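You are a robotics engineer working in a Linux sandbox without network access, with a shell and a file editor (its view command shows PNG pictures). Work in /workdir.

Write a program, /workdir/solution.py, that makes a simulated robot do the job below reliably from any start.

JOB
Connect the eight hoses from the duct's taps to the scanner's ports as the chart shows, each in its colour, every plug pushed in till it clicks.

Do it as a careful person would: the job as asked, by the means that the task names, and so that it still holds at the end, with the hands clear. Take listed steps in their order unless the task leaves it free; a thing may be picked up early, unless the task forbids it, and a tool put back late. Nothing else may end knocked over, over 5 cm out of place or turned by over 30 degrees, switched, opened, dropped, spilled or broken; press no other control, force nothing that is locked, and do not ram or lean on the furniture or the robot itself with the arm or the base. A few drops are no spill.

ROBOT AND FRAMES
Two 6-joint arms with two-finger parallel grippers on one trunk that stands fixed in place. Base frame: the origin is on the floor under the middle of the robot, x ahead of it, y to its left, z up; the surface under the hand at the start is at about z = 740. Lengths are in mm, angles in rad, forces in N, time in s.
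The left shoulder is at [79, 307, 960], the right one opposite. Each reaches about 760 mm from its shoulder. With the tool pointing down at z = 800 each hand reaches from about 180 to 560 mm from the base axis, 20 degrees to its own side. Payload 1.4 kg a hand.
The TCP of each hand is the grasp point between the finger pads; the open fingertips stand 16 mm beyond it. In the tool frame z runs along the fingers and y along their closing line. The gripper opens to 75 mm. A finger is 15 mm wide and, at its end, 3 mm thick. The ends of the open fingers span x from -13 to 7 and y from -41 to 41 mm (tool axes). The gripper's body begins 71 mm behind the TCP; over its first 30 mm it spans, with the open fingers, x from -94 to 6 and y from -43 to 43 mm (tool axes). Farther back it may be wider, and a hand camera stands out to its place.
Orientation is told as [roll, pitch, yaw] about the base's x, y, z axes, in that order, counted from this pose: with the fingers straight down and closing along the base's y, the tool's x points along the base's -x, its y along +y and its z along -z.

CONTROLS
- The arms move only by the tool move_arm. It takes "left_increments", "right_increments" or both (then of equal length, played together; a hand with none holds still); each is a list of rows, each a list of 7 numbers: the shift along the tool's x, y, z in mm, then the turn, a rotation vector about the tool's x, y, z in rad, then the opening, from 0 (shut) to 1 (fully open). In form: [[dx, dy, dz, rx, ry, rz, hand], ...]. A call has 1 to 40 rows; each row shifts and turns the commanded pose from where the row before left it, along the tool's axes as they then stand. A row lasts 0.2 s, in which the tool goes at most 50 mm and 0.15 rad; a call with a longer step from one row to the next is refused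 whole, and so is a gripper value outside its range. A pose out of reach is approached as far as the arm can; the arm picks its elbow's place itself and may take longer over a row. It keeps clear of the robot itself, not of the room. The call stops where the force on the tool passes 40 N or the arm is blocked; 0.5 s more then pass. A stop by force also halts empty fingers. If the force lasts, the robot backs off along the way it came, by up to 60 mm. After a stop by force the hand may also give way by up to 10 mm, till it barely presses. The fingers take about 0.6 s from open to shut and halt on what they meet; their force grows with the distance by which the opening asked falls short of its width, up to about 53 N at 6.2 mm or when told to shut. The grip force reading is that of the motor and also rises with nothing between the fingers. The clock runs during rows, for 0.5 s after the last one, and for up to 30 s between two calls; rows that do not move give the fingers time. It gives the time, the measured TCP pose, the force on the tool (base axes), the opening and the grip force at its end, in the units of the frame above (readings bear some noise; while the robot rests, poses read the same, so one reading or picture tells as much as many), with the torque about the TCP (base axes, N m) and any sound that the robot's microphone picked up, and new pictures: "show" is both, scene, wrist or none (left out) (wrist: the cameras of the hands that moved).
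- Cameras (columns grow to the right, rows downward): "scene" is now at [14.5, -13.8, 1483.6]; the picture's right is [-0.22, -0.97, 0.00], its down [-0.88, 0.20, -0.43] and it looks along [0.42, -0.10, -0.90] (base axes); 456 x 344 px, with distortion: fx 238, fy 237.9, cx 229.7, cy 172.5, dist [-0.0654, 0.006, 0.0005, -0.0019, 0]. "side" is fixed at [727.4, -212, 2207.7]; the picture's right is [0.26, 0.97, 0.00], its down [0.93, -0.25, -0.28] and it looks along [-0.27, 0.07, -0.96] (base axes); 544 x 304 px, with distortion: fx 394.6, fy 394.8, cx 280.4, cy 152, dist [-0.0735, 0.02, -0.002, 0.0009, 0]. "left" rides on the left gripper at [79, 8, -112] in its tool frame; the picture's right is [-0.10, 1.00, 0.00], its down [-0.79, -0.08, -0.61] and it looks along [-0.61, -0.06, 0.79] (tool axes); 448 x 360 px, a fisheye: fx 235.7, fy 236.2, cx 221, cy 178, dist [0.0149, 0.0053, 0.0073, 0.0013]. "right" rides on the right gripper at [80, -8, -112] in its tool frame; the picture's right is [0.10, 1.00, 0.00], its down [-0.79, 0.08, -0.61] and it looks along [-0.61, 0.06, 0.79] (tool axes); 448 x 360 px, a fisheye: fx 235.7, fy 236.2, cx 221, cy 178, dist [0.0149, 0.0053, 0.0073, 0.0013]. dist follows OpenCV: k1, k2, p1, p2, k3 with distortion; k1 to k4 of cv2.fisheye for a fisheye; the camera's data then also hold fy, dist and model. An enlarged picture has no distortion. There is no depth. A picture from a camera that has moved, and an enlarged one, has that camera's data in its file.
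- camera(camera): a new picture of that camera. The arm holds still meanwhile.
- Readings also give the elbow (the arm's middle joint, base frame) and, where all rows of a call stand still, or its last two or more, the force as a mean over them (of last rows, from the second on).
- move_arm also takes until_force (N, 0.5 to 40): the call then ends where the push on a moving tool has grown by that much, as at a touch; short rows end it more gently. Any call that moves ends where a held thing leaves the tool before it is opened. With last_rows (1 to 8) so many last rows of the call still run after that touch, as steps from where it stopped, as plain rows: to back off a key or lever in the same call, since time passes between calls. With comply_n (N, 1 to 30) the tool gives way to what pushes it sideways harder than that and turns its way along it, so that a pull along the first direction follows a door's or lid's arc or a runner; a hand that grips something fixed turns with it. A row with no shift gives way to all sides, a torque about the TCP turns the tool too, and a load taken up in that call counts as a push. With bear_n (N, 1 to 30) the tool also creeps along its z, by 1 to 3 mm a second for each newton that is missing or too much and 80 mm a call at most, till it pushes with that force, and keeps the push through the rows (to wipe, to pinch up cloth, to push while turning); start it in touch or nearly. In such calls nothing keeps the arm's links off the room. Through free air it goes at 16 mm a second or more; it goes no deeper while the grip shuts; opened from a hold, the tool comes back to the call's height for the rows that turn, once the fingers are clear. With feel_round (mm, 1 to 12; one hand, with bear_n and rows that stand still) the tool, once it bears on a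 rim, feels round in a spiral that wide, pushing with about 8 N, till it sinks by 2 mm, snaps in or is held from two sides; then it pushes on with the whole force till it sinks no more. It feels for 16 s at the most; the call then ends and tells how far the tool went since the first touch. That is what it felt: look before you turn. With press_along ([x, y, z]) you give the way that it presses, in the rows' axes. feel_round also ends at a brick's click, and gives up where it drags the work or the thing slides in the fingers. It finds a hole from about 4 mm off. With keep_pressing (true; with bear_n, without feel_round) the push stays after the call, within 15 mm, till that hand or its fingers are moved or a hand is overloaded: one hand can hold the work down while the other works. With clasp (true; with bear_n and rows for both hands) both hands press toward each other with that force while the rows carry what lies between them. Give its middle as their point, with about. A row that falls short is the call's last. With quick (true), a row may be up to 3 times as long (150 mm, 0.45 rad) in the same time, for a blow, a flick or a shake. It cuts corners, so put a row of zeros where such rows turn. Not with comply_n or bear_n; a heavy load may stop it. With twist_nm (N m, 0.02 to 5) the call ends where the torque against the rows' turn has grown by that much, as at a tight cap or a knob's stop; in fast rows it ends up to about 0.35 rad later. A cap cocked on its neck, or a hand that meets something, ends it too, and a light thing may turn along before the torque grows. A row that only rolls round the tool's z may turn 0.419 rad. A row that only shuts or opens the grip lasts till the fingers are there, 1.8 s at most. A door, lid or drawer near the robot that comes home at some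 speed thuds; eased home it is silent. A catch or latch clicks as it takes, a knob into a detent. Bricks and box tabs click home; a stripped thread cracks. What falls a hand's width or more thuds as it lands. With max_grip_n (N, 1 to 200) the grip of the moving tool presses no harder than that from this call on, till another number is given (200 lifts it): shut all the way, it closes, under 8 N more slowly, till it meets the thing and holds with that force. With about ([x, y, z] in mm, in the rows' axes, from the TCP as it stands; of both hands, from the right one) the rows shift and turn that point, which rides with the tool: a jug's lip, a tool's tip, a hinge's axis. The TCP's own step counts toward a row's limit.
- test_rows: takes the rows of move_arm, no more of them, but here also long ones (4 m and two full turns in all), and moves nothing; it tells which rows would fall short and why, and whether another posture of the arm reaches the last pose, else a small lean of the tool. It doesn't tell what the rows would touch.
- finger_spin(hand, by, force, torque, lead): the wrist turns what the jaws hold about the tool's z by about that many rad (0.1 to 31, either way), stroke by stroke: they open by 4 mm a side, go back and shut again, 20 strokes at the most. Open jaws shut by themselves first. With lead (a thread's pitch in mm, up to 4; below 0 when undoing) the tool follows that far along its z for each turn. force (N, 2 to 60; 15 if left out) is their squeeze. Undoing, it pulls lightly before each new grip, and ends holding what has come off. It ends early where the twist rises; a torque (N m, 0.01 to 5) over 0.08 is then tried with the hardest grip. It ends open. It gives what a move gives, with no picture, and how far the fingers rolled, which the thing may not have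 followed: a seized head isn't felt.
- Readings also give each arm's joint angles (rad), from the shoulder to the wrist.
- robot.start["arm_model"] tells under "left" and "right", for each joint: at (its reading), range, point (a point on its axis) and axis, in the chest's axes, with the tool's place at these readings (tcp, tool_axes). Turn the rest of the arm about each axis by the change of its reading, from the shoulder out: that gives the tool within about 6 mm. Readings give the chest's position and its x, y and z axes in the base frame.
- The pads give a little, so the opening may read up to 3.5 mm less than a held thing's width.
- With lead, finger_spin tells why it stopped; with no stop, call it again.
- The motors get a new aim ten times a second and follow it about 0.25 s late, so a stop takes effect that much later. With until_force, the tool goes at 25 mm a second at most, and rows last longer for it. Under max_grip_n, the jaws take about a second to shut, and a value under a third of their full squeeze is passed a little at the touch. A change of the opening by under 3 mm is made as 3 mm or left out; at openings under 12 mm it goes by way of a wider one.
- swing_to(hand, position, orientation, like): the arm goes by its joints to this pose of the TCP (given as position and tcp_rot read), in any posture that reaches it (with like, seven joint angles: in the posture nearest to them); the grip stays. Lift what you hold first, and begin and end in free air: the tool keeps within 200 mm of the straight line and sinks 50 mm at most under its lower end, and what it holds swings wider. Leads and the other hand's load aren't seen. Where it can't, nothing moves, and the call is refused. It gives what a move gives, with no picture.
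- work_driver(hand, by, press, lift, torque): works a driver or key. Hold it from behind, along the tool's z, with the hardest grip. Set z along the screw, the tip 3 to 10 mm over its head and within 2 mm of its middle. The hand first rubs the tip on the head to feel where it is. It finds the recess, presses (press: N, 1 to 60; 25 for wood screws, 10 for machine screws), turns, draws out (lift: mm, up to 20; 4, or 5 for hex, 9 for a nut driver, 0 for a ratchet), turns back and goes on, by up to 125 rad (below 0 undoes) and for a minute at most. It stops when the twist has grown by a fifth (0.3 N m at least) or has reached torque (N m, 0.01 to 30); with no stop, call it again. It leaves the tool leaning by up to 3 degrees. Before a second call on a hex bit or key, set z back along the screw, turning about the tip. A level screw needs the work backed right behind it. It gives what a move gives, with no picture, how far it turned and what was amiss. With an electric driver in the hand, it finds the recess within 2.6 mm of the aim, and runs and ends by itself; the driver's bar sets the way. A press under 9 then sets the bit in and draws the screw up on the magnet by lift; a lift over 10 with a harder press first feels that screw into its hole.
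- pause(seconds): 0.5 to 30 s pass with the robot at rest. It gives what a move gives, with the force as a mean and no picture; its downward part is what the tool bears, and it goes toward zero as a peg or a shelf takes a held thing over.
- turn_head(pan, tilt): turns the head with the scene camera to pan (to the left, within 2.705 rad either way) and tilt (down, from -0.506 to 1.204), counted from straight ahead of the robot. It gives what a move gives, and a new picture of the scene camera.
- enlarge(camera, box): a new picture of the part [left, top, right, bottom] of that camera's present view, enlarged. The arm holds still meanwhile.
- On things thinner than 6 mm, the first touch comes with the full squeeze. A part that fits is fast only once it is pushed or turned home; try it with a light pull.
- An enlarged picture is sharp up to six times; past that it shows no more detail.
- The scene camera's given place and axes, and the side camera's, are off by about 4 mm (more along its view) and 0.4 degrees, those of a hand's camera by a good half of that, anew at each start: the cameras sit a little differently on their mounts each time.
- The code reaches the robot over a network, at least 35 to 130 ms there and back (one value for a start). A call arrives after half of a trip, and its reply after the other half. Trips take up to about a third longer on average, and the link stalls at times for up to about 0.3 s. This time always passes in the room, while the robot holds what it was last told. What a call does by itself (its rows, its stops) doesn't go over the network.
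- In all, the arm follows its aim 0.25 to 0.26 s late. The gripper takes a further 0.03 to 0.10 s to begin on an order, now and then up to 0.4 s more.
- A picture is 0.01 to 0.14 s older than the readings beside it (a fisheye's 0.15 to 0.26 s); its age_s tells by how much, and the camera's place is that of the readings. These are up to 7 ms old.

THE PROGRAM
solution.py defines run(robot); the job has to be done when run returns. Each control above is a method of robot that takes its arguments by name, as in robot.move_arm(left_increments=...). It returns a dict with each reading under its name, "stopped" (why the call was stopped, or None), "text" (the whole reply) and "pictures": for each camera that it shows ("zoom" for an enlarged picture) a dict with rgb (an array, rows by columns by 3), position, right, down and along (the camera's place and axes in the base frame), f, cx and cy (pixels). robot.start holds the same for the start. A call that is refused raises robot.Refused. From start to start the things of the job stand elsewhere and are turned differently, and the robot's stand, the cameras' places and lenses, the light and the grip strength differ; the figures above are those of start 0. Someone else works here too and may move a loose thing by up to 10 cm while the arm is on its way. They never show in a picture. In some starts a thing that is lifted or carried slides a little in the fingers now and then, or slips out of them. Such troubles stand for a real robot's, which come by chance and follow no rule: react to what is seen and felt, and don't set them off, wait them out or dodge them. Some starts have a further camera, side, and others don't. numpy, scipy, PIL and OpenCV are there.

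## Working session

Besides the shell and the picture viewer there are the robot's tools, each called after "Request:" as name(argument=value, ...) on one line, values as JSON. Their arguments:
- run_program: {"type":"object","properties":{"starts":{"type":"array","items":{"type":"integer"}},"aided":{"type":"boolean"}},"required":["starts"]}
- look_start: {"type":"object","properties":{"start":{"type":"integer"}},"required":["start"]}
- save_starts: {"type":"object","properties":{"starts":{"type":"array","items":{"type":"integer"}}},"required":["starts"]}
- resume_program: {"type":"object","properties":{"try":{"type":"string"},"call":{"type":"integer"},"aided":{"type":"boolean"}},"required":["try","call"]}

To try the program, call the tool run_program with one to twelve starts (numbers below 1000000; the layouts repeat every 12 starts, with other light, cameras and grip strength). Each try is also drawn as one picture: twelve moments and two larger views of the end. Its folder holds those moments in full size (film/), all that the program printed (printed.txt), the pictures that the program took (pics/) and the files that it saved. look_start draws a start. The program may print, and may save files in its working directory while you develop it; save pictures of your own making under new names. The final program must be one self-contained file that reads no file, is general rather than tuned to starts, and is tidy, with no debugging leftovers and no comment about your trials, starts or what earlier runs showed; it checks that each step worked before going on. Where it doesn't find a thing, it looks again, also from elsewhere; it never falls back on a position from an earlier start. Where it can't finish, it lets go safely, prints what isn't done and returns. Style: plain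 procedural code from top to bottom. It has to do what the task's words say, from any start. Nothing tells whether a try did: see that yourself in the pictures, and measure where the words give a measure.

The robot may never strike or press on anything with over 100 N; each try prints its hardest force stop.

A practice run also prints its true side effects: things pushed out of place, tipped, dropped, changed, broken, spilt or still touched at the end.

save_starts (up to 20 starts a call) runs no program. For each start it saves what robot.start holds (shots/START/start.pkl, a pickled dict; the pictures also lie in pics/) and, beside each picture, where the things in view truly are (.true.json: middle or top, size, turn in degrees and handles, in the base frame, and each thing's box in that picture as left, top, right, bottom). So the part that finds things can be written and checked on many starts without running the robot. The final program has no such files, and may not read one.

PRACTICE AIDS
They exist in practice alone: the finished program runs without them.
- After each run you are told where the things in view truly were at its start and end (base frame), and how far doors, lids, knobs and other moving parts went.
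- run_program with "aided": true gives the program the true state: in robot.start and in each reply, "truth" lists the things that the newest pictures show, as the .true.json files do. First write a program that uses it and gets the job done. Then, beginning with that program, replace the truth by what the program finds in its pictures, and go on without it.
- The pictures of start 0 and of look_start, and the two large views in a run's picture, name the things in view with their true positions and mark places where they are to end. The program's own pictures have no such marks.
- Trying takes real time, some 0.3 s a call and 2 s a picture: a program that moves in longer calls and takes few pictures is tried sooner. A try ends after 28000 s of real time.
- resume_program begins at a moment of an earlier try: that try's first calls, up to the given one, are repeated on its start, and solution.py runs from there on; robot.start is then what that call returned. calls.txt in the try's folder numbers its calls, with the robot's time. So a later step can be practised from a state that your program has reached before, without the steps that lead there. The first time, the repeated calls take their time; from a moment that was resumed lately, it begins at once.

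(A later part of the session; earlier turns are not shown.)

Request:
run_program(starts=[36,37,38,39,40,41,42,43,44,45,46,47])

```text
start 36: the program ran to its end; ended at 1198 s after 793 calls; force stops 0; side effects: none; picture: runs/047_start36/film.png
truly, at the start (base frame, mm): red test hose middle [361.0, 207.0, 744.0]; red hose plug middle [313.0, 116.0, 747.0], turned 165.0 degrees; red hose plug middle [354.0, 104.0, 747.0], turned 164.0 degrees; red test hose middle [519.0, 147.0, 744.0]; red hose plug middle [442.0, 79.0, 747.0], turned 143.0 degrees; red hose plug middle [476.0, 54.0, 747.0], turned 143.0 degrees; red test hose middle [452.0, 288.0, 744.0]; red hose plug middle [477.0, 189.0, 747.0], turned -153.0 degrees; red hose plug middle [516.0, 208.0, 747.0], turned -153.0 degrees; red test hose middle [552.0, 238.0, 745.0]; red hose plug middle [591.0, 142.0, 747.0], turned -147.0 degrees; red hose plug middle [630.0, 171.0, 747.0], turned -143.0 degrees; blue test hose middle [347.0, -593.0, 744.0]; blue hose plug middle [300.0, -502.0, 747.0], turned 16.0 degrees; blue hose plug middle [340.0, -490.0, 747.0], turned 16.0 degrees; blue test hose middle [416.0, -480.0, 744.0]
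truly, at the end (base frame, mm): red test hose middle [475.0, -88.0, 864.0]; red hose plug middle [387.0, -45.0, 790.0], turned -18.0 degrees; red hose plug middle [555.0, -95.0, 856.0], turned 45.0 degrees; red test hose middle [458.0, -12.0, 910.0]; red hose plug middle [555.0, -15.0, 856.0], turned 52.0 degrees; red hose plug middle [387.0, -3.0, 790.0], turned -74.0 degrees; red test hose middle [463.0, -110.0, 900.0]; red hose plug middle [555.0, -55.0, 856.0], turned 57.0 degrees; red hose plug middle [387.0, -171.0, 790.0], turned -92.0 degrees; red test hose middle [468.0, -36.0, 904.0]; red hose plug middle [555.0, 25.0, 856.0], turned 66.0 degrees; red hose plug middle [387.0, -87.0, 790.0], turned -80.0 degrees; blue test hose middle [465.0, -184.0, 903.0]; blue hose plug middle [555.0, -245.0, 856.0], turned 121.0 degrees; blue hose plug middle [387.0, -129.0, 790.0], turned -98.0 degrees; blue test hose middle [465.0, -235.0, 905.0]
All eight hoses are connected.

start 37: the program ran to its end; ended at 1824 s after 1366 calls; force stops 1, the hardest at 40 N; side effects: none; picture: runs/047_start37/film.png
truly, at the start (base frame, mm): red test hose middle [323.0, 267.0, 744.0]; red hose plug middle [306.0, 166.0, 747.0], turned -178.0 degrees; red hose plug middle [348.0, 167.0, 747.0], turned -178.0 degrees; red test hose middle [431.0, 150.0, 748.0]; red hose plug middle [451.0, 53.0, 747.0], turned -163.0 degrees; red hose plug middle [492.0, 65.0, 747.0], turned -163.0 degrees; red test hose middle [465.0, 238.0, 744.0]; red hose plug middle [420.0, 146.0, 747.0], turned 166.0 degrees; red hose plug middle [461.0, 136.0, 747.0], turned 166.0 degrees; red test hose middle [696.0, 234.0, 744.0]; red hose plug middle [644.0, 145.0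, 747.0], turned 161.0 degrees; red hose plug middle [683.0, 132.0, 747.0], turned 161.0 degrees; blue test hose middle [315.0, -522.0, 746.0]; blue hose plug middle [296.0, -422.0, 747.0], turned 0.0 degrees; blue hose plug middle [329.0, -421.0, 747.0], turned 3.0 degrees; blue test hose middle [366.0, -503.0, 744.0]
truly, at the end (base frame, mm): red test hose middle [474.0, -92.0, 878.0]; red hose plug middle [387.0, -45.0, 790.0], turned -21.0 degrees; red hose plug middle [555.0, -95.0, 856.0], turned 48.0 degrees; red test hose middle [488.0, -120.0, 864.0]; red hose plug middle [555.0, -55.0, 856.0], turned 41.0 degrees; red hose plug middle [387.0, -171.0, 790.0], turned -51.0 degrees; red test hose middle [462.0, -8.0, 910.0]; red hose plug middle [555.0, -15.0, 856.0], turned 57.0 degrees; red hose plug middle [387.0, -3.0, 790.0], turned -77.0 degrees; red test hose middle [706.0, 234.0, 744.0]; red hose plug middle [684.0, 135.0, 747.0], turned 157.0 degrees; blue test hose middle [462.0, -189.0, 901.0]; blue hose plug middle [555.0, -245.0, 856.0], turned 112.0 degrees; blue hose plug middle [387.0, -129.0, 790.0], turned -112.0 degrees; blue test hose middle [463.0, -216.0, 895.0]; blue hose plug middle [387.0, -255.0, 790.0], turned 16.0 degrees
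d hose from A to 3: the fingers did not close on the hose
red hose from A to 3: the fingers did not close on the hose
red hose from A to 3: the fingers did not close on the hose
red hose from A to 3: the fingers did not close on the hose
red hose from A to 3: the fingers did not close on the hose
red hose from A to 3: the fingers did not close on the hose
red hose from A to 3: the fingers did not close on the hose
hole E: the fingers do not get round the plug in its hole
hole E: the fingers do not get round the plug in its hole
hole E: the fingers do not get round the plug in its hole
hole E: the fingers do not get round the plug in its hole
blue hose from G to 8: the fingers do not get down to the plug
blue hose from H to 6: no blue hose can be taken
blue hose from H to 6: no blue hose can be taken
blue hose from H to 6: no blue hose can be taken
blue hose from H to 6: no blue hose can be taken
blue hose from H to 6: no blue hose can be taken
blue hose from H to 6: no blue hose can be taken
blue hose from H to 6: no blue hose can be taken
blue hose from H to 6: no blue hose can be taken
blue hose from H to 6: no blue hose can be taken
blue hose from H to 6: no blue hose can be taken
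blue hose from H to 6: no blue hose can be taken
red hose from A to 3: the fingers did not close on the hose
red hose from A to 3: the fingers did not close on the hose
red hose from A to 3: the fingers did not close on the hose
red hose from A to 3: the fingers did not close on the hose
red hose from A to 3: the fingers did not close on the hose
red hose from A to 3: the fingers did not close on the hose
red hose from A to 3: the fingers did not close on the hose
red hose from A to 3: the fingers did not close on the hose
red hose from A to 3: the fingers did not close on the hose
red hose from A to 3: the fingers did not close on the hose
red hose from A to 3: the fingers did not close on the hose
blue hose from H to 6: no blue hose can be taken
blue hose from H to 6: no blue hose can be taken
blue hose from H to 6: no blue hose can be taken
blue hose from H to 6: no blue hose can be taken
blue hose from H to 6: no blue hose can be taken
blue hose from H to 6: no blue hose can be taken
blue hose from H to 6: no blue hose can be taken
blue hose from H to 6: no blue hose can be taken
blue hose from H to 6: no blue hose can be taken
blue hose from H to 6: no blue hose can be taken
blue hose from H to 6: no blue hose can be taken
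Not done: no plug has clicked into 3, 6, A, E, H

start 38: the program ran to its end; ended at 1477 s after 1013 calls; force stops 1, the hardest at 40 N; side effects: none; picture: runs/047_start38/film.png
truly, at the start (base frame, mm): red test hose middle [264.0, 233.0, 744.0]; red hose plug middle [202.0, 151.0, 747.0], turned 155.0 degrees; red hose plug middle [240.0, 133.0, 747.0], turned 155.0 degrees; red test hose middle [360.0, 273.0, 744.0]; red hose plug middle [290.0, 198.0, 747.0], turned 149.0 degrees; red hose plug middle [326.0, 176.0, 747.0], turned 149.0 degrees; red test hose middle [427.0, 160.0, 744.0]; red hose plug middle [362.0, 84.0, 747.0], turned 145.0 degrees; red hose plug middle [396.0, 60.0, 747.0], turned 145.0 degrees; red test hose middle [513.0, 234.0, 744.0]; red hose plug middle [455.0, 149.0, 747.0], turned 157.0 degrees; red hose plug middle [494.0, 133.0, 747.0], turned 157.0 degrees; blue test hose middle [208.0, -518.0, 745.0]; blue hose plug middle [209.0, -422.0, 749.0], turned -176.0 degrees; blue hose plug middle [272.0, -443.0, 752.0], turned 134.0 degrees; blue test hose middle [294.0, -470.0, 744.0]
truly, at the end (base frame, mm): red test hose middle [383.0, -67.0, 866.0]; red hose plug middle [287.0, -121.0, 790.0], turned -4.0 degrees; red hose plug middle [455.0, -5.0, 856.0], turned 55.0 degrees; red test hose middle [380.0, -33.0, 870.0]; red hose plug middle [287.0, 5.0, 790.0], turned -5.0 degrees; red hose plug middle [455.0, -45.0, 856.0], turned 45.0 degrees; red test hose middle [370.0, 13.0, 904.0]; red hose plug middle [455.0, 75.0, 856.0], turned 67.0 degrees; red hose plug middle [287.0, -36.0, 790.0], turned -46.0 degrees; red test hose middle [359.0, 52.0, 910.0]; red hose plug middle [455.0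, 35.0, 856.0], turned 54.0 degrees; red hose plug middle [287.0, 47.0, 790.0], turned -62.0 degrees; blue test hose middle [378.0, -231.0, 893.0]; blue hose plug middle [455.0, -235.0, 856.0], turned 10.0 degrees; blue hose plug middle [287.0, -247.0, 794.0], turned 76.0 degrees; blue test hose middle [387.0, -128.0, 876.0]
hole 3: the fingers do not get round the plug in its hole
hole 4: the fingers do not get round the plug in its hole
hole 8: a place is out of reach
hole 8: a place is out of reach
hole 8: a place is out of reach
hole 8: a place is out of reach
hole 6: the fingers do not get round the plug in its hole
Not done: no plug has clicked into 8

start 39: the program ran to its end; ended at 1143 s after 862 calls; force stops 1, the hardest at 40 N; side effects: none; picture: runs/047_start39/film.png
truly, at the start (base frame, mm): red test hose middle [278.0, 264.0, 744.0]; red hose plug middle [293.0, 163.0, 747.0], turned -159.0 degrees; red hose plug middle [332.0, 177.0, 747.0], turned -160.0 degrees; red test hose middle [415.0, 199.0, 744.0]; red hose plug middle [451.0, 103.0, 747.0], turned -147.0 degrees; red hose plug middle [486.0, 125.0, 747.0], turned -147.0 degrees; red test hose middle [495.0, 337.0, 744.0]; red hose plug middle [464.0, 240.0, 747.0], turned 175.0 degrees; red hose plug middle [506.0, 234.0, 747.0], turned 175.0 degrees; red test hose middle [563.0, 312.0, 744.0]; red hose plug middle [563.0, 211.0, 747.0], turned -169.0 degrees; red hose plug middle [593.0, 215.0, 747.0], turned -174.0 degrees; blue test hose middle [344.0, -445.0, 744.0]; blue hose plug middle [299.0, -353.0, 747.0], turned 14.0 degrees; blue hose plug middle [340.0, -343.0, 747.0], turned 14.0 degrees; blue test hose middle [460.0, -414.0, 744.0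]
truly, at the end (base frame, mm): red test hose middle [475.0, -39.0, 864.0]; red hose plug middle [387.0, 5.0, 790.0], turned -15.0 degrees; red hose plug middle [555.0, -45.0, 856.0], turned 43.0 degrees; red test hose middle [469.0, 14.0, 904.0]; red hose plug middle [555.0, 74.0, 856.0], turned 65.0 degrees; red hose plug middle [387.0, -37.0, 790.0], turned -77.0 degrees; red test hose middle [462.0, -60.0, 900.0]; red hose plug middle [555.0, -5.0, 856.0], turned 58.0 degrees; red hose plug middle [387.0, -121.0, 790.0], turned -88.0 degrees; red test hose middle [458.0, 40.0, 909.0]; red hose plug middle [555.0, 35.0, 856.0], turned 50.0 degrees; red hose plug middle [387.0, 47.0, 790.0], turned -77.0 degrees; blue test hose middle [458.0, -175.0, 908.0]; blue hose plug middle [555.0, -155.0, 856.0], turned 138.0 degrees; blue hose plug middle [387.0, -205.0, 790.0], turned -102.0 degrees; blue test hose middle [466.0, -130.0, 903.0]
blue hose from H to 6: no blue hose can be taken
blue hose from H to 6: no blue hose can be taken
blue hose from H to 6: no blue hose can be taken
blue hose from H to 6: no blue hose can be taken
blue hose from H to 6: no blue hose can be taken
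blue hose from H to 6: no blue hose can be taken
blue hose from H to 6: no blue hose can be taken
blue hose from H to 6: no blue hose can be taken
blue hose from H to 6: no blue hose can be taken
blue hose from H to 6: no blue hose can be taken
blue hose from H to 6: no blue hose can be taken
blue hose from H to 6: no blue hose can be taken
blue hose from H to 6: no blue hose can be taken
blue hose from H to 6: no blue hose can be taken
blue hose from H to 6: no blue hose can be taken
blue hose from H to 6: no blue hose can be taken
blue hose from H to 6: no blue hose can be taken
blue hose from H to 6: no blue hose can be taken
blue hose from H to 6: no blue hose can be taken
blue hose from H to 6: no blue hose can be taken
blue hose from H to 6: no blue hose can be taken
blue hose from H to 6: no blue hose can be taken
Not done: no plug has clicked into 6, H

start 40: the program ran to its end; ended at 1457 s after 1147 calls; force stops 1, the hardest at 40 N; side effects: red test hose b on the floor; picture: runs/047_start40/film.png
truly, at the start (base frame, mm): red test hose middle [457.0, 271.0, 745.0]; red hose plug middle [406.0, 182.0, 747.0], turned 162.0 degrees; red hose plug middle [446.0, 168.0, 747.0], turned 163.0 degrees; red test hose middle [298.0, 310.0, 744.0]; red hose plug middle [279.0, 209.0, 747.0], turned -179.0 degrees; red hose plug middle [321.0, 210.0, 747.0], turned -179.0 degrees; red test hose middle [499.0, 329.0, 744.0]; red hose plug middle [488.0, 227.0, 747.0], turned -174.0 degrees; red hose plug middle [532.0, 232.0, 747.0], turned -173.0 degrees; red test hose middle [646.0, 301.0, 744.0]; red hose plug middle [637.0, 199.0, 747.0], turned -173.0 degrees; red hose plug middle [679.0, 204.0, 747.0], turned -173.0 degrees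; blue test hose middle [276.0, -393.0, 744.0]; blue hose plug middle [312.0, -297.0, 747.0], turned -32.0 degrees; blue hose plug middle [348.0, -319.0, 747.0], turned -32.0 degrees; blue test hose middle [389.0, -457.0, 744.0]
truly, at the end (base frame, mm): red test hose middle [464.0, -15.0, 903.0]; red hose plug middle [555.0, 45.0, 856.0], turned 59.0 degrees; red hose plug middle [387.0, -71.0, 790.0], turned -56.0 degrees; red test hose middle [474.0, 10.0, 867.0]; red hose plug middle [387.0, 55.0, 790.0], turned -18.0 degrees; red hose plug middle [555.0, 5.0, 856.0], turned 44.0 degrees; red test hose middle [478.0, 102.0, 871.0]; red hose plug middle [387.0, 97.0, 790.0], turned 102.0 degrees; red hose plug middle [555.0, 85.0, 856.0], turned 110.0 degrees; red test hose middle [209.0, -125.0, 104.0]; red hose plug middle [164.0, -102.0, 24.0], turned 37.0 degrees; blue test hose middle [458.0, -128.0, 908.0]; blue hose plug middle [555.0, -105.0, 856.0], turned 135.0 degrees; blue hose plug middle [387.0, -155.0, 790.0], turned -101.0 degrees; blue test hose middle [466.0, -83.0, 903.0]; blue hose plug middle [555.0, -145.0, 856.0], turned 92.0 degrees
red hose from A to 3: an arm was held up
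red hose from A to 3: no red hose can be taken
red hose from A to 3: no red hose can be taken
red hose from A to 3: no red hose can be taken
red hose from A to 3: no red hose can be taken
red hose from A to 3: no red hose can be taken
red hose from A to 3: no red hose can be taken
red hose from A to 3: no red hose can be taken
red hose from A to 3: no red hose can be taken
red hose from A to 3: no red hose can be taken
red hose from A to 3: no red hose can be taken
blue hose from H to 6: the fingers did not close on the hose
blue hose from H to 6: the fingers did not close on the hose
blue hose from H to 6: the fingers did not close on the hose
blue hose from H to 6: the fingers did not close on the hose
blue hose from H to 6: the fingers did not close on the hose
blue hose from H to 6: the fingers did not close on the hose
blue hose from H to 6: no blue hose can be taken
blue hose from H to 6: the hose is not where it was seen
blue hose from H to 6: the hose is not where it was seen
blue hose from H to 6: the hose is not where it was seen
blue hose from H to 6: the hose is not where it was seen
red hose from A to 3: no red hose can be taken
red hose from A to 3: no red hose can be taken
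red hose from A to 3: no red hose can be taken
red hose from A to 3: no red hose can be taken
red hose from A to 3: no red hose can be taken
red hose from A to 3: no red hose can be taken
red hose from A to 3: no red hose can be taken
red hose from A to 3: no red hose can be taken
red hose from A to 3: no red hose can be taken
red hose from A to 3: no red hose can be taken
red hose from A to 3: no red hose can be taken
blue hose from H to 6: no blue hose can be taken
blue hose from H to 6: the hose is not where it was seen
blue hose from H to 6: no blue hose can be taken
blue hose from H to 6: the hose is not where it was seen
blue hose from H to 6: the hose is not where it was seen
blue hose from H to 6: the hose is not where it was seen
blue hose from H to 6: the fingers did not close on the hose
blue hose from H to 6: no blue hose can be taken
blue hose from H to 6: no blue hose can be taken
blue hose from H to 6: no blue hose can be taken
blue hose from H to 6: no blue hose can be taken
Not done: no plug has clicked into 3, 6, A, H

start 41: the program ran to its end; ended at 1516 s after 966 calls; force stops 0; side effects: none; picture: runs/047_start41/film.png
truly, at the start (base frame, mm): red test hose middle [294.0, 253.0, 744.0]; red hose plug middle [237.0, 167.0, 747.0], turned 158.0 degrees; red hose plug middle [276.0, 152.0, 747.0], turned 158.0 degrees; red test hose middle [404.0, 171.0, 744.0]; red hose plug middle [370.0, 85.0, 747.0], turned 152.0 degrees; red hose plug middle [407.0, 66.0, 747.0], turned 152.0 degrees; red test hose middle [428.0, 284.0, 744.0]; red hose plug middle [438.0, 182.0, 747.0], turned -162.0 degrees; red hose plug middle [478.0, 194.0, 747.0], turned -162.0 degrees; red test hose middle [598.0, 185.0, 744.0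]; red hose plug middle [571.0, 85.0, 747.0], turned 177.0 degrees; red hose plug middle [613.0, 83.0, 747.0], turned 177.0 degrees; blue test hose middle [310.0, -503.0, 744.0]; blue hose plug middle [243.0, -428.0, 747.0], turned 34.0 degrees; blue hose plug middle [278.0, -404.0, 747.0], turned 34.0 degrees; blue test hose middle [408.0, -584.0, 744.0]
truly, at the end (base frame, mm): red test hose middle [425.0, -87.0, 863.0]; red hose plug middle [337.0, -45.0, 790.0], turned -12.0 degrees; red hose plug middle [505.0, -95.0, 856.0], turned 44.0 degrees; red test hose middle [424.0, -10.0, 891.0]; red hose plug middle [505.0, -15.0, 856.0], turned -39.0 degrees; red hose plug middle [337.0, -3.0, 790.0], turned 104.0 degrees; red test hose middle [430.0, -124.0, 872.0]; red hose plug middle [337.0, -171.0, 790.0], turned -14.0 degrees; red hose plug middle [505.0, -55.0, 856.0], turned 55.0 degrees; red test hose middle [412.0, -30.0, 903.0]; red hose plug middle [505.0, 25.0, 856.0], turned 61.0 degrees; red hose plug middle [337.0, -87.0, 791.0], turned -72.0 degrees; blue test hose middle [411.0, -232.0, 909.0]; blue hose plug middle [505.0, -205.0, 856.0], turned 136.0 degrees; blue hose plug middle [337.0, -255.0, 790.0], turned -123.0 degrees; blue test hose middle [410.0, -306.0, 898.0]
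red hose from B to 1: the hand is held back
All eight hoses are connected.

start 42: the program ran to its end; ended at 986 s after 679 calls; force stops 0; side effects: none; picture: runs/047_start42/film.png
truly, at the start (base frame, mm): red test hose middle [303.0, 443.0, 744.0]; red hose plug middle [297.0, 340.0, 747.0], turned -171.0 degrees; red hose plug middle [339.0, 346.0, 747.0], turned -171.0 degrees; red test hose middle [426.0, 326.0, 744.0]; red hose plug middle [461.0, 230.0, 747.0], turned -148.0 degrees; red hose plug middle [497.0, 252.0, 747.0], turned -148.0 degrees; red test hose middle [488.0, 448.0, 744.0]; red hose plug middle [476.0, 346.0, 747.0], turned -175.0 degrees; red hose plug middle [517.0, 350.0, 747.0], turned -175.0 degrees; red test hose middle [574.0, 366.0, 744.0]; red hose plug middle [637.0, 285.0, 747.0], turned -154.0 degrees; blue test hose middle [320.0, -392.0, 745.0]; blue hose plug middle [304.0, -290.0, 747.0], turned -2.0 degrees; blue hose plug middle [349.0, -293.0, 747.0], turned -4.0 degrees; blue test hose middle [367.0, -350.0, 744.0]; blue hose plug middle [398.0, -251.0, 747.0], turned -30.0 degrees
truly, at the end (base frame, mm): red test hose middle [474.0, 109.0, 865.0]; red hose plug middle [387.0, 155.0, 790.0], turned -18.0 degrees; red hose plug middle [555.0, 105.0, 856.0], turned 42.0 degrees; red test hose middle [458.0, 190.0, 909.0]; red hose plug middle [555.0, 185.0, 856.0], turned 51.0 degrees; red hose plug middle [387.0, 197.0, 790.0], turned -78.0 degrees; red test hose middle [463.0, 89.0, 901.0]; red hose plug middle [555.0, 145.0, 856.0], turned 59.0 degrees; red hose plug middle [387.0, 29.0, 790.0], turned -78.0 degrees; red test hose middle [468.0, 166.0, 904.0]; red hose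 plug middle [555.0, 225.0, 856.0], turned 68.0 degrees; red hose plug middle [387.0, 113.0, 790.0], turned -79.0 degrees; blue test hose middle [459.0, -31.0, 908.0]; blue hose plug middle [555.0, -5.0, 856.0], turned 128.0 degrees; blue hose plug middle [387.0, -55.0, 790.0], turned -102.0 degrees; blue test hose middle [466.0, 17.0, 903.0]
blue hose from G to 8: an arm was held up
blue hose from G to 8: an arm was held up
blue hose from G to 8: an arm was held up
blue hose from G to 8: an arm was held up
blue hose from G to 8: an arm was held up
blue hose from G to 8: an arm was held up
blue hose from G to 8: an arm was held up
blue hose from G to 8: an arm was held up
blue hose from G to 8: an arm was held up
blue hose from G to 8: an arm was held up
blue hose from G to 8: an arm was held up
blue hose from G to 8: an arm was held up
blue hose from G to 8: an arm was held up
blue hose from G to 8: an arm was held up
blue hose from H to 6: an arm was held up
blue hose from H to 6: an arm was held up
blue hose from H to 6: an arm was held up
blue hose from H to 6: an arm was held up
blue hose from H to 6: an arm was held up
blue hose from H to 6: an arm was held up
blue hose from H to 6: an arm was held up
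blue hose from H to 6: an arm was held up
blue hose from H to 6: an arm was held up
blue hose from H to 6: an arm was held up
blue hose from H to 6: an arm was held up
blue hose from H to 6: an arm was held up
blue hose from H to 6: an arm was held up
blue hose from H to 6: an arm was held up
blue hose from G to 8: an arm was held up
blue hose from G to 8: an arm was held up
blue hose from G to 8: an arm was held up
blue hose from G to 8: an arm was held up
blue hose from G to 8: an arm was held up
blue hose from G to 8: an arm was held up
blue hose from G to 8: an arm was held up
blue hose from G to 8: an arm was held up
blue hose from G to 8: an arm was held up
blue hose from G to 8: an arm was held up
blue hose from G to 8: an arm was held up
blue hose from G to 8: an arm was held up
blue hose from G to 8: an arm was held up
blue hose from G to 8: an arm was held up
blue hose from H to 6: an arm was held up
blue hose from H to 6: an arm was held up
blue hose from H to 6: an arm was held up
blue hose from H to 6: an arm was held up
blue hose from H to 6: an arm was held up
blue hose from H to 6: an arm was held up
blue hose from H to 6: an arm was held up
blue hose from H to 6: an arm was held up
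blue hose from H to 6: an arm was held up
blue hose from H to 6: an arm was held up
blue hose from H to 6: an arm was held up
blue hose from H to 6: an arm was held up
blue hose from H to 6: an arm was held up
blue hose from H to 6: an arm was held up
Not done: no plug has clicked into 6, 8, G, H

start 43: the program ran to its end; ended at 1946 s after 1395 calls; force stops 1, the hardest at 40 N; side effects: none; picture: runs/047_start43/film.png
truly, at the start (base frame, mm): red test hose middle [260.0, 332.0, 744.0]; red hose plug middle [263.0, 229.0, 747.0], turned -167.0 degrees; red hose plug middle [303.0, 239.0, 747.0], turned -167.0 degrees; red test hose middle [375.0, 316.0, 744.0]; red hose plug middle [351.0, 216.0, 747.0], turned 178.0 degrees; red hose plug middle [393.0, 215.0, 747.0], turned 178.0 degrees; red test hose middle [454.0, 234.0, 744.0]; red hose plug middle [414.0, 139.0, 747.0], turned 169.0 degrees; red hose plug middle [456.0, 132.0, 747.0], turned 169.0 degrees; red test hose middle [515.0, 313.0, 744.0]; red hose plug middle [516.0, 210.0, 747.0], turned -167.0 degrees; blue test hose middle [224.0, -438.0, 744.0]; blue hose plug middle [258.0, -342.0, 747.0], turned -31.0 degrees; blue hose plug middle [294.0, -363.0, 747.0], turned -31.0 degrees; blue test hose middle [377.0, -428.0, 744.0]; blue hose plug middle [367.0, -330.0, 747.0], turned 3.0 degrees
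truly, at the end (base frame, mm): red test hose middle [427.0, 20.0, 867.0]; red hose plug middle [337.0, 47.0, 790.0], turned -12.0 degrees; red hose plug middle [505.0, 35.0, 856.0], turned 53.0 degrees; red test hose middle [426.0, -38.0, 863.0]; red hose plug middle [337.0, 5.0, 790.0], turned -10.0 degrees; red hose plug middle [505.0, -45.0, 856.0], turned 43.0 degrees; red test hose middle [412.0, -63.0, 902.0]; red hose plug middle [505.0, -5.0, 856.0], turned 57.0 degrees; red hose plug middle [338.0, -121.0, 790.0], turned -71.0 degrees; red test hose middle [412.0, 20.0, 903.0]; red hose plug middle [505.0, 75.0, 856.0], turned 64.0 degrees; red hose plug middle [337.0, -37.0, 790.0], turned -71.0 degrees; blue test hose middle [427.0, -164.0, 861.0]; blue hose plug middle [338.0, -205.0, 790.0], turned -164.0 degrees; blue hose plug middle [505.0, -155.0, 856.0], turned 140.0 degrees; blue test hose middle [430.0, -205.0, 871.0]
blue hose from E to 7: an arm was held up
blue hose from E to 7: an arm was held up
blue hose from E to 7: the hanging plug does not come between the fingers
blue hose from E to 7: an arm was held up
blue hose from E to 7: the hand is held back
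blue hose from E to 7: the hand is held back
blue hose from E to 7: an arm was held up
All eight hoses are connected.

start 44: the program ran to its end; ended at 1336 s after 948 calls; force stops 5, the hardest at 45 N; side effects: none; picture: runs/047_start44/film.png
truly, at the start (base frame, mm): red test hose middle [343.0, 268.0, 744.0]; red hose plug middle [354.0, 166.0, 747.0], turned -161.0 degrees; red hose plug middle [394.0, 180.0, 747.0], turned -162.0 degrees; red test hose middle [275.0, 331.0, 744.0]; red hose plug middle [233.0, 238.0, 747.0], turned 167.0 degrees; red hose plug middle [272.0, 227.0, 747.0], turned 169.0 degrees; red test hose middle [425.0, 356.0, 744.0]; red hose plug middle [390.0, 259.0, 747.0], turned 172.0 degrees; red hose plug middle [432.0, 253.0, 747.0], turned 172.0 degrees; red test hose middle [530.0, 309.0, 744.0]; red hose plug middle [538.0, 206.0, 747.0], turned -163.0 degrees; red hose plug middle [578.0, 218.0, 747.0], turned -163.0 degrees; blue test hose middle [189.0, -433.0, 744.0]; blue hose plug middle [189.0, -331.0, 747.0], turned -12.0 degrees; blue hose plug middle [230.0, -339.0, 747.0], turned -12.0 degrees; blue test hose middle [293.0, -434.0, 744.0]
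truly, at the end (base frame, mm): red test hose middle [385.0, 70.0, 870.0]; red hose plug middle [455.0, 5.0, 856.0], turned 39.0 degrees; red hose plug middle [287.0, 55.0, 790.0], turned -64.0 degrees; red test hose middle [380.0, 75.0, 860.0]; red hose plug middle [288.0, 97.0, 790.0], turned -7.0 degrees; red hose plug middle [455.0, 85.0, 856.0], turned 49.0 degrees; red test hose middle [382.0, -15.0, 865.0]; red hose plug middle [287.0, -71.0, 790.0], turned -1.0 degrees; red hose plug middle [455.0, 45.0, 856.0], turned 53.0 degrees; red test hose middle [361.0, 71.0, 904.0]; red hose plug middle [455.0, 125.0, 856.0], turned 62.0 degrees; red hose plug middle [288.0, 13.0, 790.0], turned -62.0 degrees; blue test hose middle [367.0, -165.0, 904.0]; blue hose plug middle [455.0, -225.0, 856.0], turned 106.0 degrees; blue hose plug middle [287.0, -113.0, 790.0], turned -117.0 degrees; blue test hose middle [371.0, -159.0, 895.0]
hole 1: the fingers do not get round the plug in its hole
hole 1: the fingers do not get round the plug in its hole
blue hose from F to 4: an arm was held up
hole 4: the fingers do not get round the plug in its hole
hole 4: the fingers do not get round the plug in its hole
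blue hose from G to 8: an arm was held up
blue hose from G to 8: an arm was held up
hole 8: the fingers do not get round the plug in its hole
blue hose from H to 6: an arm was held up
blue hose from H to 6: an arm was held up
hole 6: the fingers do not get round the plug in its hole
All eight hoses are connected.

start 45: the program ran to its end; ended at 1929 s after 1265 calls; force stops 1, the hardest at 40 N; side effects: none; picture: runs/047_start45/film.png
truly, at the start (base frame, mm): red test hose middle [294.0, 406.0, 744.0]; red hose plug middle [300.0, 303.0, 747.0], turned -165.0 degrees; red hose plug middle [341.0, 314.0, 747.0], turned -165.0 degrees; red test hose middle [413.0, 427.0, 744.0]; red hose plug middle [401.0, 325.0, 747.0], turned -175.0 degrees; red hose plug middle [443.0, 329.0, 747.0], turned -175.0 degrees; red test hose middle [533.0, 333.0, 748.0]; red hose plug middle [467.0, 262.0, 748.0], turned -48.0 degrees; red hose plug middle [495.0, 241.0, 747.0], turned -18.0 degrees; red test hose middle [579.0, 315.0, 744.0]; red hose plug middle [622.0, 224.0, 747.0], turned -142.0 degrees; red hose plug middle [656.0, 244.0, 747.0], turned -143.0 degrees; blue test hose middle [373.0, -323.0, 744.0]; blue hose plug middle [308.0, -244.0, 747.0], turned 29.0 degrees; blue hose plug middle [344.0, -224.0, 747.0], turned 28.0 degrees; blue test hose middle [409.0, -424.0, 746.0]
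truly, at the end (base frame, mm): red test hose middle [474.0, 62.0, 864.0]; red hose plug middle [387.0, 105.0, 790.0], turned -17.0 degrees; red hose plug middle [555.0, 55.0, 856.0], turned 39.0 degrees; red test hose middle [463.0, 39.0, 902.0]; red hose plug middle [555.0, 95.0, 856.0], turned 58.0 degrees; red hose plug middle [388.0, -21.0, 790.0], turned -66.0 degrees; red test hose middle [489.0, 109.0, 876.0]; red hose plug middle [555.0, 175.0, 856.0], turned -25.0 degrees; red hose plug middle [387.0, 63.0, 790.0], turned -140.0 degrees; red test hose middle [477.0, 147.0, 871.0]; red hose plug middle [555.0, 135.0, 856.0], turned -48.0 degrees; red hose plug middle [387.0, 147.0, 790.0], turned -81.0 degrees; blue test hose middle [464.0, -78.0, 906.0]; blue hose plug middle [555.0, -55.0, 856.0], turned 142.0 degrees; blue hose plug middle [387.0, -105.0, 790.0], turned -103.0 degrees; blue test hose middle [457.0, -147.0, 909.0]
red hose from B to 1: the hand is held back
red hose from A to 3: the pin does not find hole A
red hose from A to 3: the hanging plug does not come between the fingers
red hose from A to 3: the hanging plug does not come between the fingers
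All eight hoses are connected.

start 46: the program ran to its end; ended at 1530 s after 1013 calls; force stops 1, the hardest at 40 N; side effects: none; picture: runs/047_start46/film.png
truly, at the start (base frame, mm): red test hose middle [354.0, 208.0, 744.0]; red hose plug middle [292.0, 126.0, 747.0], turned 155.0 degrees; red hose plug middle [330.0, 108.0, 747.0], turned 155.0 degrees; red test hose middle [440.0, 205.0, 744.0]; red hose plug middle [451.0, 104.0, 747.0], turned -165.0 degrees; red hose plug middle [492.0, 115.0, 747.0], turned -165.0 degrees; red test hose middle [478.0, 297.0, 744.0]; red hose plug middle [473.0, 194.0, 747.0], turned -171.0 degrees; red hose plug middle [515.0, 201.0, 747.0], turned -171.0 degrees; red test hose middle [672.0, 297.0, 744.0]; red hose plug middle [620.0, 208.0, 747.0], turned 162.0 degrees; red hose plug middle [660.0, 195.0, 747.0], turned 162.0 degrees; blue test hose middle [324.0, -531.0, 745.0]; blue hose plug middle [305.0, -429.0, 747.0], turned 0.0 degrees; blue hose plug middle [354.0, -432.0, 747.0], turned -5.0 degrees; blue test hose middle [507.0, -394.0, 744.0]
truly, at the end (base frame, mm): red test hose middle [477.0, -33.0, 861.0]; red hose plug middle [387.0, 5.0, 790.0], turned -9.0 degrees; red hose plug middle [555.0, -45.0, 856.0], turned 37.0 degrees; red test hose middle [459.0, 45.0, 910.0]; red hose plug middle [555.0, 35.0, 856.0], turned 47.0 degrees; red hose plug middle [387.0, 47.0, 790.0], turned -66.0 degrees; red test hose middle [480.0, -79.0, 878.0]; red hose plug middle [387.0, -121.0, 790.0], turned -15.0 degrees; red hose plug middle [555.0, -5.0, 856.0], turned 53.0 degrees; red test hose middle [487.0, 7.0, 874.0]; red hose plug middle [555.0, 75.0, 856.0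], turned 7.0 degrees; red hose plug middle [387.0, -37.0, 790.0], turned -81.0 degrees; blue test hose middle [468.0, -128.0, 903.0]; blue hose plug middle [555.0, -195.0, 856.0], turned 118.0 degrees; blue hose plug middle [387.0, -79.0, 790.0], turned -124.0 degrees; blue test hose middle [462.0, -175.0, 907.0]
red hose from A to 3: the hose is not where it was seen
red hose from A to 3: the plug has shifted in the fingers
blue hose from G to 8: the hand is held back
blue hose from H to 6: the fingers did not close on the hose
blue hose from H to 6: the fingers did not close on the hose
All eight hoses are connected.

start 47: the program ran to its end; ended at 1021 s after 667 calls; force stops 0; side effects: none; picture: runs/047_start47/film.png
truly, at the start (base frame, mm): red test hose middle [379.0, 439.0, 744.0]; red hose plug middle [371.0, 337.0, 747.0], turned -173.0 degrees; red hose plug middle [412.0, 342.0, 747.0], turned -173.0 degrees; red test hose middle [461.0, 373.0, 745.0]; red hose plug middle [415.0, 280.0, 747.0], turned 167.0 degrees; red hose plug middle [463.0, 270.0, 747.0], turned 169.0 degrees; red test hose middle [549.0, 285.0, 749.0]; red hose plug middle [514.0, 185.0, 747.0], turned -172.0 degrees; red hose plug middle [556.0, 191.0, 747.0], turned -172.0 degrees; red test hose middle [516.0, 362.0, 745.0]; red hose plug middle [550.0, 265.0, 747.0], turned -147.0 degrees; red hose plug middle [591.0, 290.0, 747.0], turned -146.0 degrees; blue test hose middle [352.0, -345.0, 744.0]; blue hose plug middle [345.0, -243.0, 747.0], turned -8.0 degrees; blue hose plug middle [386.0, -248.0, 747.0], turned -8.0 degrees; blue test hose middle [446.0, -393.0, 744.0]
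truly, at the end (base frame, mm): red test hose middle [505.0, 91.0, 902.0]; red hose plug middle [605.0, 55.0, 856.0], turned 45.0 degrees; red hose plug middle [437.0, 105.0, 790.0], turned -75.0 degrees; red test hose middle [523.0, 21.0, 901.0]; red hose plug middle [605.0, 95.0, 856.0], turned 62.0 degrees; red hose plug middle [437.0, -21.0, 790.0], turned -23.0 degrees; red test hose middle [505.0, 147.0, 906.0]; red hose plug middle [605.0, 135.0, 856.0], turned 59.0 degrees; red hose plug middle [437.0, 147.0, 790.0], turned -49.0 degrees; red test hose middle [524.0, 100.0, 899.0]; red hose plug middle [437.0, 63.0, 790.0], turned -15.0 degrees; red hose plug middle [605.0, 175.0, 856.0], turned 71.0 degrees; blue test hose middle [514.0, -81.0, 906.0]; blue hose plug middle [605.0, -55.0, 856.0], turned 135.0 degrees; blue hose plug middle [437.0, -105.0, 790.0], turned -103.0 degrees; blue test hose middle [517.0, -32.0, 903.0]
red hose from A to 3: an arm was held up
All eight hoses are connected.
```

```bash
cd /workdir; python3 dev/sum.py runs/047_start* | cut -c1-260 | awk '{k=$0; sub(/^[0-9]+ /,"",k); gsub(/[0-9]+/,"",k); if (k==p) {n++} else {if(n>0) print "   ... x" n; n=0; print}; p=k}'
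```

```text
## runs/047_start36
13 D2: Slllh Hhhh f0.53/0.26 D+ 2+ D@28 2@34
89 C5: Slllh Hhhhh f0.57/0.72 C+ 5+ C@28 5@40
171 B1: Slllh Hhhhh f0.72/0.47 B- B+ 1+ B@28 1@28
286 A3: S P(3.9) Slllh Hhhhh f0.66/0.74 A- A+ 3+ A@28 3@40
402 E7: Sllllh Hhhh f0.58/0.58 E- E+ 7+ E@28 7@28
503 F4: Slllh Hhhh f0.16/0.61 F- F+ 4+ F@28 4@28
593 G8: S P(3.3) Slllh Hhhh f0.08/0.6 G+ 8+ G@28 8@28
684 H6: S P(3.3) Sllllh Hhhhhh f0.31/0.58 H+ 6+ H@28 6@28
## runs/047_start37
13 D2: Slllh Hhhh f0.81/0.35 D+ 2+ D@28 2@28
83 C5: S !95[the plug is not where it was seen]
96 C5: Sl !109[the plug is not where it was seen]
110 C5: S P(3.7) (129 thud) Sllllh Hhhh f1.15/0.28h Hhhhh f0.18/0.33 C+ 5+ C@28 5@34
230 B1: S P(3.7) Slllh Hhhh f0.74/0.08 B+ 1+ B@28 1@28
325 A3: S P(0.0) !341[the fingers did not close on the hose]
   ... x10
513 E7: Slllllh Hhhh H-6hhhh H-15hhh f0.8/0.85 E- E- E- E+ 7+ (674 blocked) (676 blocked)~~~~ !686[the fingers do not get round the plug in its hole]~~~~ !697[the fingers do not get round the plug in its hole]~~~~ !708[the fingers do not get round the plug in 
729 F4: Slllh Hhhhhh f0.21/0.47 F+ 4+ F@28 (807 force) 4@28
810 G8: Sllllll !836[the fingers do not get down to the plug]
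837 G8: Slllllh Hhhhh f0.51/0.85 G+ 8+ G@34 8@28
931 H6: S S !945[no blue hose can be taken]
   ... x10
1056 A3: S P(0.0) !1068[the fingers did not close on the hose]
   ... x10
1240 H6: S S !1253[no blue hose can be taken]
   ... x10
## runs/047_start38
13 D2: Slllh Hhhh f0.74/0.15 D+ 2- 2+ D@28~~ 2@32s
106 C5: Slllh Hhhh f0.63/0.35 C+ 5+ 5:14/4.0 5:20/6.5 C@28~~ 5@32s
196 B1: S P(3.7) Slllh Hhhh f0.67/0.23 B+ 1+ B@28~~~~ (305 force) 1@32s
308 A3: S P(4.1) Slllh Hhhhh f0.65/0.53 A+ 3+ A@28~~~~ !420[the fingers do not get round the plug in its hole]~~ 3@38ss
433 E7: Sllllh Hhhhh f0.37/0.6 E- E+ 7+ E@28~~~ 7@32s
547 F4: Sllllh Hhhh f0.2/0.51 F+ 4+ F@28~~~~ !636[the fingers do not get round the plug in its hole]~~~ 4@38ss
651 G8: Slllh Hhhh H-6hhh H-15h Hhhh f0.7/1.02h Hhhhhhhhh H-6hh H-15h Hhhh f0.72/0.67 G+ 8+ G@28 !807[a place is out of reach] !810[a place is out of reach] !813[a place is out of reach] !816[a place is out of reach]
821 H6: S P(3.7) Sllllh Hhhh f0.62/0.61 H- H- H- H+ 6+ H@34~~~~ !989[the fingers do not get round the plug in its hole]~~~~ (1003 blocked) 6@38ss
## runs/047_start39
13 D2: Slllh Hhhh f0.69/0.23 D+ 2+ D@28 2@28
81 C5: Slllh Hhhh f0.53/0.4 C+ 5+ C@28 5@28
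159 B1: Slllh Hhhhh f0.69/0.4 B+ 1- 1+ B@28 1@28
268 A3: S P(3.6) Slllh Hhhh f0.48/0.37 A+ 3+ (371 force) A@28 3@28
379 E7: Slllh Hhhh f0.64/0.68 E+ 7+ E@28 7@28
457 F4: Slllh Hhhh f0.39/0.64 F+ 4+ F@28 4@28
536 G8: Slllh Hhhh f0.82/0.64 G+ 8+ G@28 8@28
614 H6: S S !628[no blue hose can be taken]
   ... x21
## runs/047_start40
13 D2: Slllh Hhhh f0.67/0.67 D+ 2+ D@28 2@28
82 C5: Slllh Hhhhh f0.48/0.54 C+ 5+ C@28 5@28
162 B1: Slllllh Hhhhh LOST(203)h Hhhhh LOST(218)h H-6hhh f1.48/0.49h Hhhhh H-6hhhh f0.77/0.53 B- B+ 1- 1+ B@28 1@28
335 A3: Slllll (364 thud left the tool) !364[an arm was held up] LOST(364) (365 thud)
366 A3: S S !379[no red hose can be taken]
   ... x9
479 E7: Slllh Hhhh f0.52/0.67 E+ 7+ E@28 7@28
548 F4: Slllh Hhhh f0.24/0.57 F- F+ 4+ F@28 (640 force) 4@28
643 G8: Slllh Hhhhh f0.62/0.59 G+ 8+ G@28 8@28
728 H6: S P(0.0) !744[the fingers did not close on the hose]
   ... x5
831 H6: S S !844[no blue hose can be taken]
845 H6: S !853[the hose is not where it was seen]
   ... x3
890 A3: S S !903[no red hose can be taken]
   ... x10
1014 H6: S S !1024[no blue hose can be taken]
1025 H6: S !1033[the hose is not where it was seen]
1034 H6: S S !1047[no blue hose can be taken]
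1048 H6: S !1056[the hose is not where it was seen]
   ... x2
1081 H6: S P(0.0) !1096[the fingers did not close on the hose]
1098 H6: S S !1111[no blue hose can be taken]
   ... x3
## runs/047_start41
15 D2: Sllllh Hhhh f0.58/0.12 D+ 2+ D@28 2@28
93 C5: Slllh Hhhh f0.58/0.12 C+ 5+ 5:14/4.2 5:20/8.0 C@28 5@34
174 B1: Sllllh Hhhhhhhhh H-6hhh f0.78/0.53 B+ !262[the hand is held back]
269 B1:h Hhhhh <poor grip 1.10>h Hhhhhhhhh H-6hhhh LOST(322)h H-6hhh H-15hhhhhhhh Hhhh f0.49/0.53 B+ 1+ B@28 1@26
412 A3: S P(3.0) Slllh Hhhh f0.87/0.36 A+ 3+ A@28 3@28
512 E7: Slllh Hhhhhh f0.39/0.92 E+ 7+ E@28 7@28
594 F4: Sllllh Hhhhh f0.23/0.59 F+ 4+ F@28 4@28
673 G8: S P(3.9) Sllllllh Hhhh H-6hhhhh f0.82/1.0h Hhhhhhhhh H-6hhhhhhhh H-15hhh f0.8/0.39 G+ 8+ G@28 8@28
864 H6: S P(3.3) Slllh Hhhhh f0.59/0.44 H+ 6+ H@28 6@28
## runs/047_start42
13 D2: Slllh Hhhh f0.56/0.24 D+ 2+ D@28 2@28
84 C5: Slllh Hhhh f0.61/0.55 C+ 5+ C@28 5@28
159 B1: Slllh Hhhhh f0.81/0.59 B+ 1+ B@28 1@28
237 A3: S P(3.1) Slllh Hhhh f0.58/0.4 A+ 3+ A@28 3@28
330 E7: Slllh Hhhhh f0.66/0.51 E+ 7+ E@28 7@28
410 F4: Slllh Hhhhh f0.54/0.47 F+ 4+ F@28 4@28
489 G8: Sllllh Hhhhh H-6hhh <poor grip 1.51>h H-6hhh LOST(548)h H-15hhh !562[an arm was held up] !564[an arm was held up] !566[an arm was held up] !568[an arm was held up] !570[an arm was held up] !572[an arm was held up] !574[an arm was held up] !576[an arm w
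588 H6: !589[an arm was held up] !591[an arm was held up] !593[an arm was held up] !595[an arm was held up] !597[an arm was held up] !599[an arm was held up] !601[an arm was held up] !603[an arm was held up] !605[an arm was held up] !607[an arm was held up] !6
615 G8: !616[an arm was held up] !618[an arm was held up] !620[an arm was held up] !622[an arm was held up] !624[an arm was held up] !626[an arm was held up] !628[an arm was held up] !630[an arm was held up] !632[an arm was held up] !634[an arm was held up] !6
642 H6: !643[an arm was held up] !645[an arm was held up] !647[an arm was held up] !649[an arm was held up] !651[an arm was held up] !653[an arm was held up] !655[an arm was held up] !657[an arm was held up] !659[an arm was held up] !661[an arm was held up] !6
## runs/047_start43
13 D2: Slllh Hhhh f0.51/0.3 D+ 2+ D@28 2@28
83 C5: Slllh Hhhhh f0.67/0.76 C+ 5+ C@28 (159 force) 5@34
162 B1: Slllh Hhhhh f0.73/0.14 B+ 1+ B@28 1@28
244 A3: Slllh Hhhhh f0.56/0.74 A+ 3+ A@28 3@28
331 E7: Slll (349 left the tool) !349[an arm was held up] LOST(349)
351 E7: Sl !363[an arm was held up]
364 E7: Sllllllh Hhhh f0.21/1.02h Hhhh H-6hh H-15h Hhhhh H72hhh H24h !464[the hanging plug does not come between the fingers]
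472 E7: S !482[an arm was held up]
483 E7: Sllllh Hhhhhh f0.78/0.63 E- E- E- E+ !619[the hand is held back]
626 E7:h Hhhh f0.17/0.66 E- E- E- E- E- E- E+ !828[the hand is held back]
840 E7: Sl !852[an arm was held up]
853 E7: Slllh Hhhh f0.43/0.53 E+ 7+ E@28 7@28
927 F4: S P(3.0) Slllh Hhhhh f0.41/0.55 F+ 4+ F@28 4@28
1027 G8: S Slllh Hhhhhhhhh H-6hhhhhh f0.84/0.79 G- G- G- G+ 8+ G@28 8@28
1204 H6: S Slllh Hhhhh H-6hh H-15h Hhhh LOST(1266)h Hhhh f0.85/0.56 H- H- H- H+ 6+ H@28~ 6@32s
## runs/047_start44
13 D2: Slllh Hhhh f0.54/0.39 D+ 2+ D@28~~ 2@32s
97 C5: Slllh Hhhh f0.46/0.22 C+ 5+ C@28~~~ (181 force) 5@38s
186 B1: Slllh Hhhh f0.46/0.28 B+ 1+ B@28~~~~ !269[the fingers do not get round the plug in its hole]~~~~ !280[the fingers do not get round the plug in its hole]~~~~ (294 force) 1@38sss
297 A3: Slllh Hhhhh f0.56/0.55 A+ 3+ A@28~~~ (387 force) 3@32s
390 E7: Slllh Hhhhh f0.35/0.64 E+ 7+ E@28~~~ 7@32s
480 F4: S !491[an arm was held up]
492 F4: Sllllh Hhhh f0.77/0.75 F+ 4- 4+ F@28~~~~ !592[the fingers do not get round the plug in its hole]~~~~ !603[the fingers do not get round the plug in its hole]~~ (613 force) 4@38sss
616 G8: Sl !629[an arm was held up]
630 G8: S !640[an arm was held up]
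641 G8: S P(3.8) Slllh Hhhh f0.39/0.8 G+ 8- 8+ G@28~~~~ !778[the fingers do not get round the plug in its hole]~~~~ (792 blocked) 8@38ss
795 H6: Sl !808[an arm was held up]
809 H6: S !819[an arm was held up]
820 H6: S P(3.8) Slllh Hhhh f0.8/0.77 H+ 6+ H@28~~~~ !923[the fingers do not get round the plug in its hole]~~~~ (937 force) 6@38ss
## runs/047_start45
13 D2: Slllh Hhhh f0.54/0.29 D+ 2+ D@28 2@28
85 C5: Slllh Hhhhhh f0.59/0.32 C+ 5+ C@28 (167 force) 5@28
170 B1: S P(4.2) S P(3.3) S P(3.3) Slllh Hhhh f0.53/0.55 B+ !295[the hand is held back]
302 B1:h Hhhh f0.14/0.62 B+ 1+ B@28 1@28
355 A3: Slllh Hhhh f0.75/0.32 A- A- A- A- A- A- A- !525[the pin does not find hole A]
532 A3:h Hhhh H-6hh H-15h Hhhh H72hhh H24hh !585[the hanging plug does not come between the fingers]
   ... x1
650 A3: S S P(3.6) S Slllh Hhh H-6hhh f0.25/1.12h Hhhhh H-6hhh f0.25/0.42 A- A- A- A- A+ 3+ A@28 3@28
858 E7: Sllllh Hhhhh f0.47/0.7 E+ 7+ E@28 7@28
939 F4: S P(3.6) Sllllh Hhhhh f0.38/0.65 F+ 4+ F@28 4@28
1050 G8: S P(3.6) Slllh Hhhh f0.56/0.84 G+ 8+ G@28 8@28
1146 H6: S P(3.3) Slllh Hhhhhh f0.36/0.75 H+ 6+ H@34 6@28
## runs/047_start46
13 D2: Slllh Hhhh f0.64/0.1 D+ 2+ (84 force) D@28 2@28
92 C5: Slllh Hhhh f0.53/0.23 C+ 5+ C@28 5@28
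166 B1: Sllllh Hhhhh f0.71/0.47 B+ 1+ B@28 1@28
255 A3: S !266[the hose is not where it was seen]
267 A3: S P(2.4) S P(3.6) Slllh Hhhhhh f0.57/0.35 A- A- A- !411[the plug has shifted in the fingers]
418 A3:h Hhhhh f0.62/0.45 A- A+ 3+ A@28 3@28
495 E7: Slllh Hhhhh f0.44/0.5 E+ 7- 7- 7- 7+ E@28 7@28
643 F4: Slllh Hhhhh f0.36/0.8 F+ 4+ F@28 4@28
719 G8: Slllh Hhhhh f0.34/0.51 G+ !794[the hand is held back]
801 G8:h Hhhh f0.49/0.22 G+ 8+ G@28 8@28
855 H6: S P(0.0) !871[the fingers did not close on the hose]
   ... x1
890 H6: S P(3.3) Slllh Hhhhh f0.3/0.55 H+ 6- 6+ H@28 6@28
## runs/047_start47
13 D2: Slllh Hhhhh f0.67/0.68 D+ 2+ D@28 2@28
95 C5: Slllh Hhhhhh f0.61/0.8 C+ 5+ C@28 5@28
175 B1: Slllh Hhhh f0.84/0.77 B+ 1+ B@28 1@28
249 A3: Slll (268 left the tool) !268[an arm was held up] LOST(268)
270 A3: Slllh Hhhh f0.57/0.26 A+ 3+ A@28 3@28
347 E7: Slllh Hhhhh f0.57/0.6 E+ 7+ E@28 7@28
428 F4: Slllh Hhhhh f0.4/0.76 F+ 4+ F@28 4@28
506 G8: Slllh Hhhhh f0.59/0.69 G+ 8+ G@28 8@28
585 H6: Slllh Hhhh f0.26/0.6 H+ 6+ H@28 6@28
```

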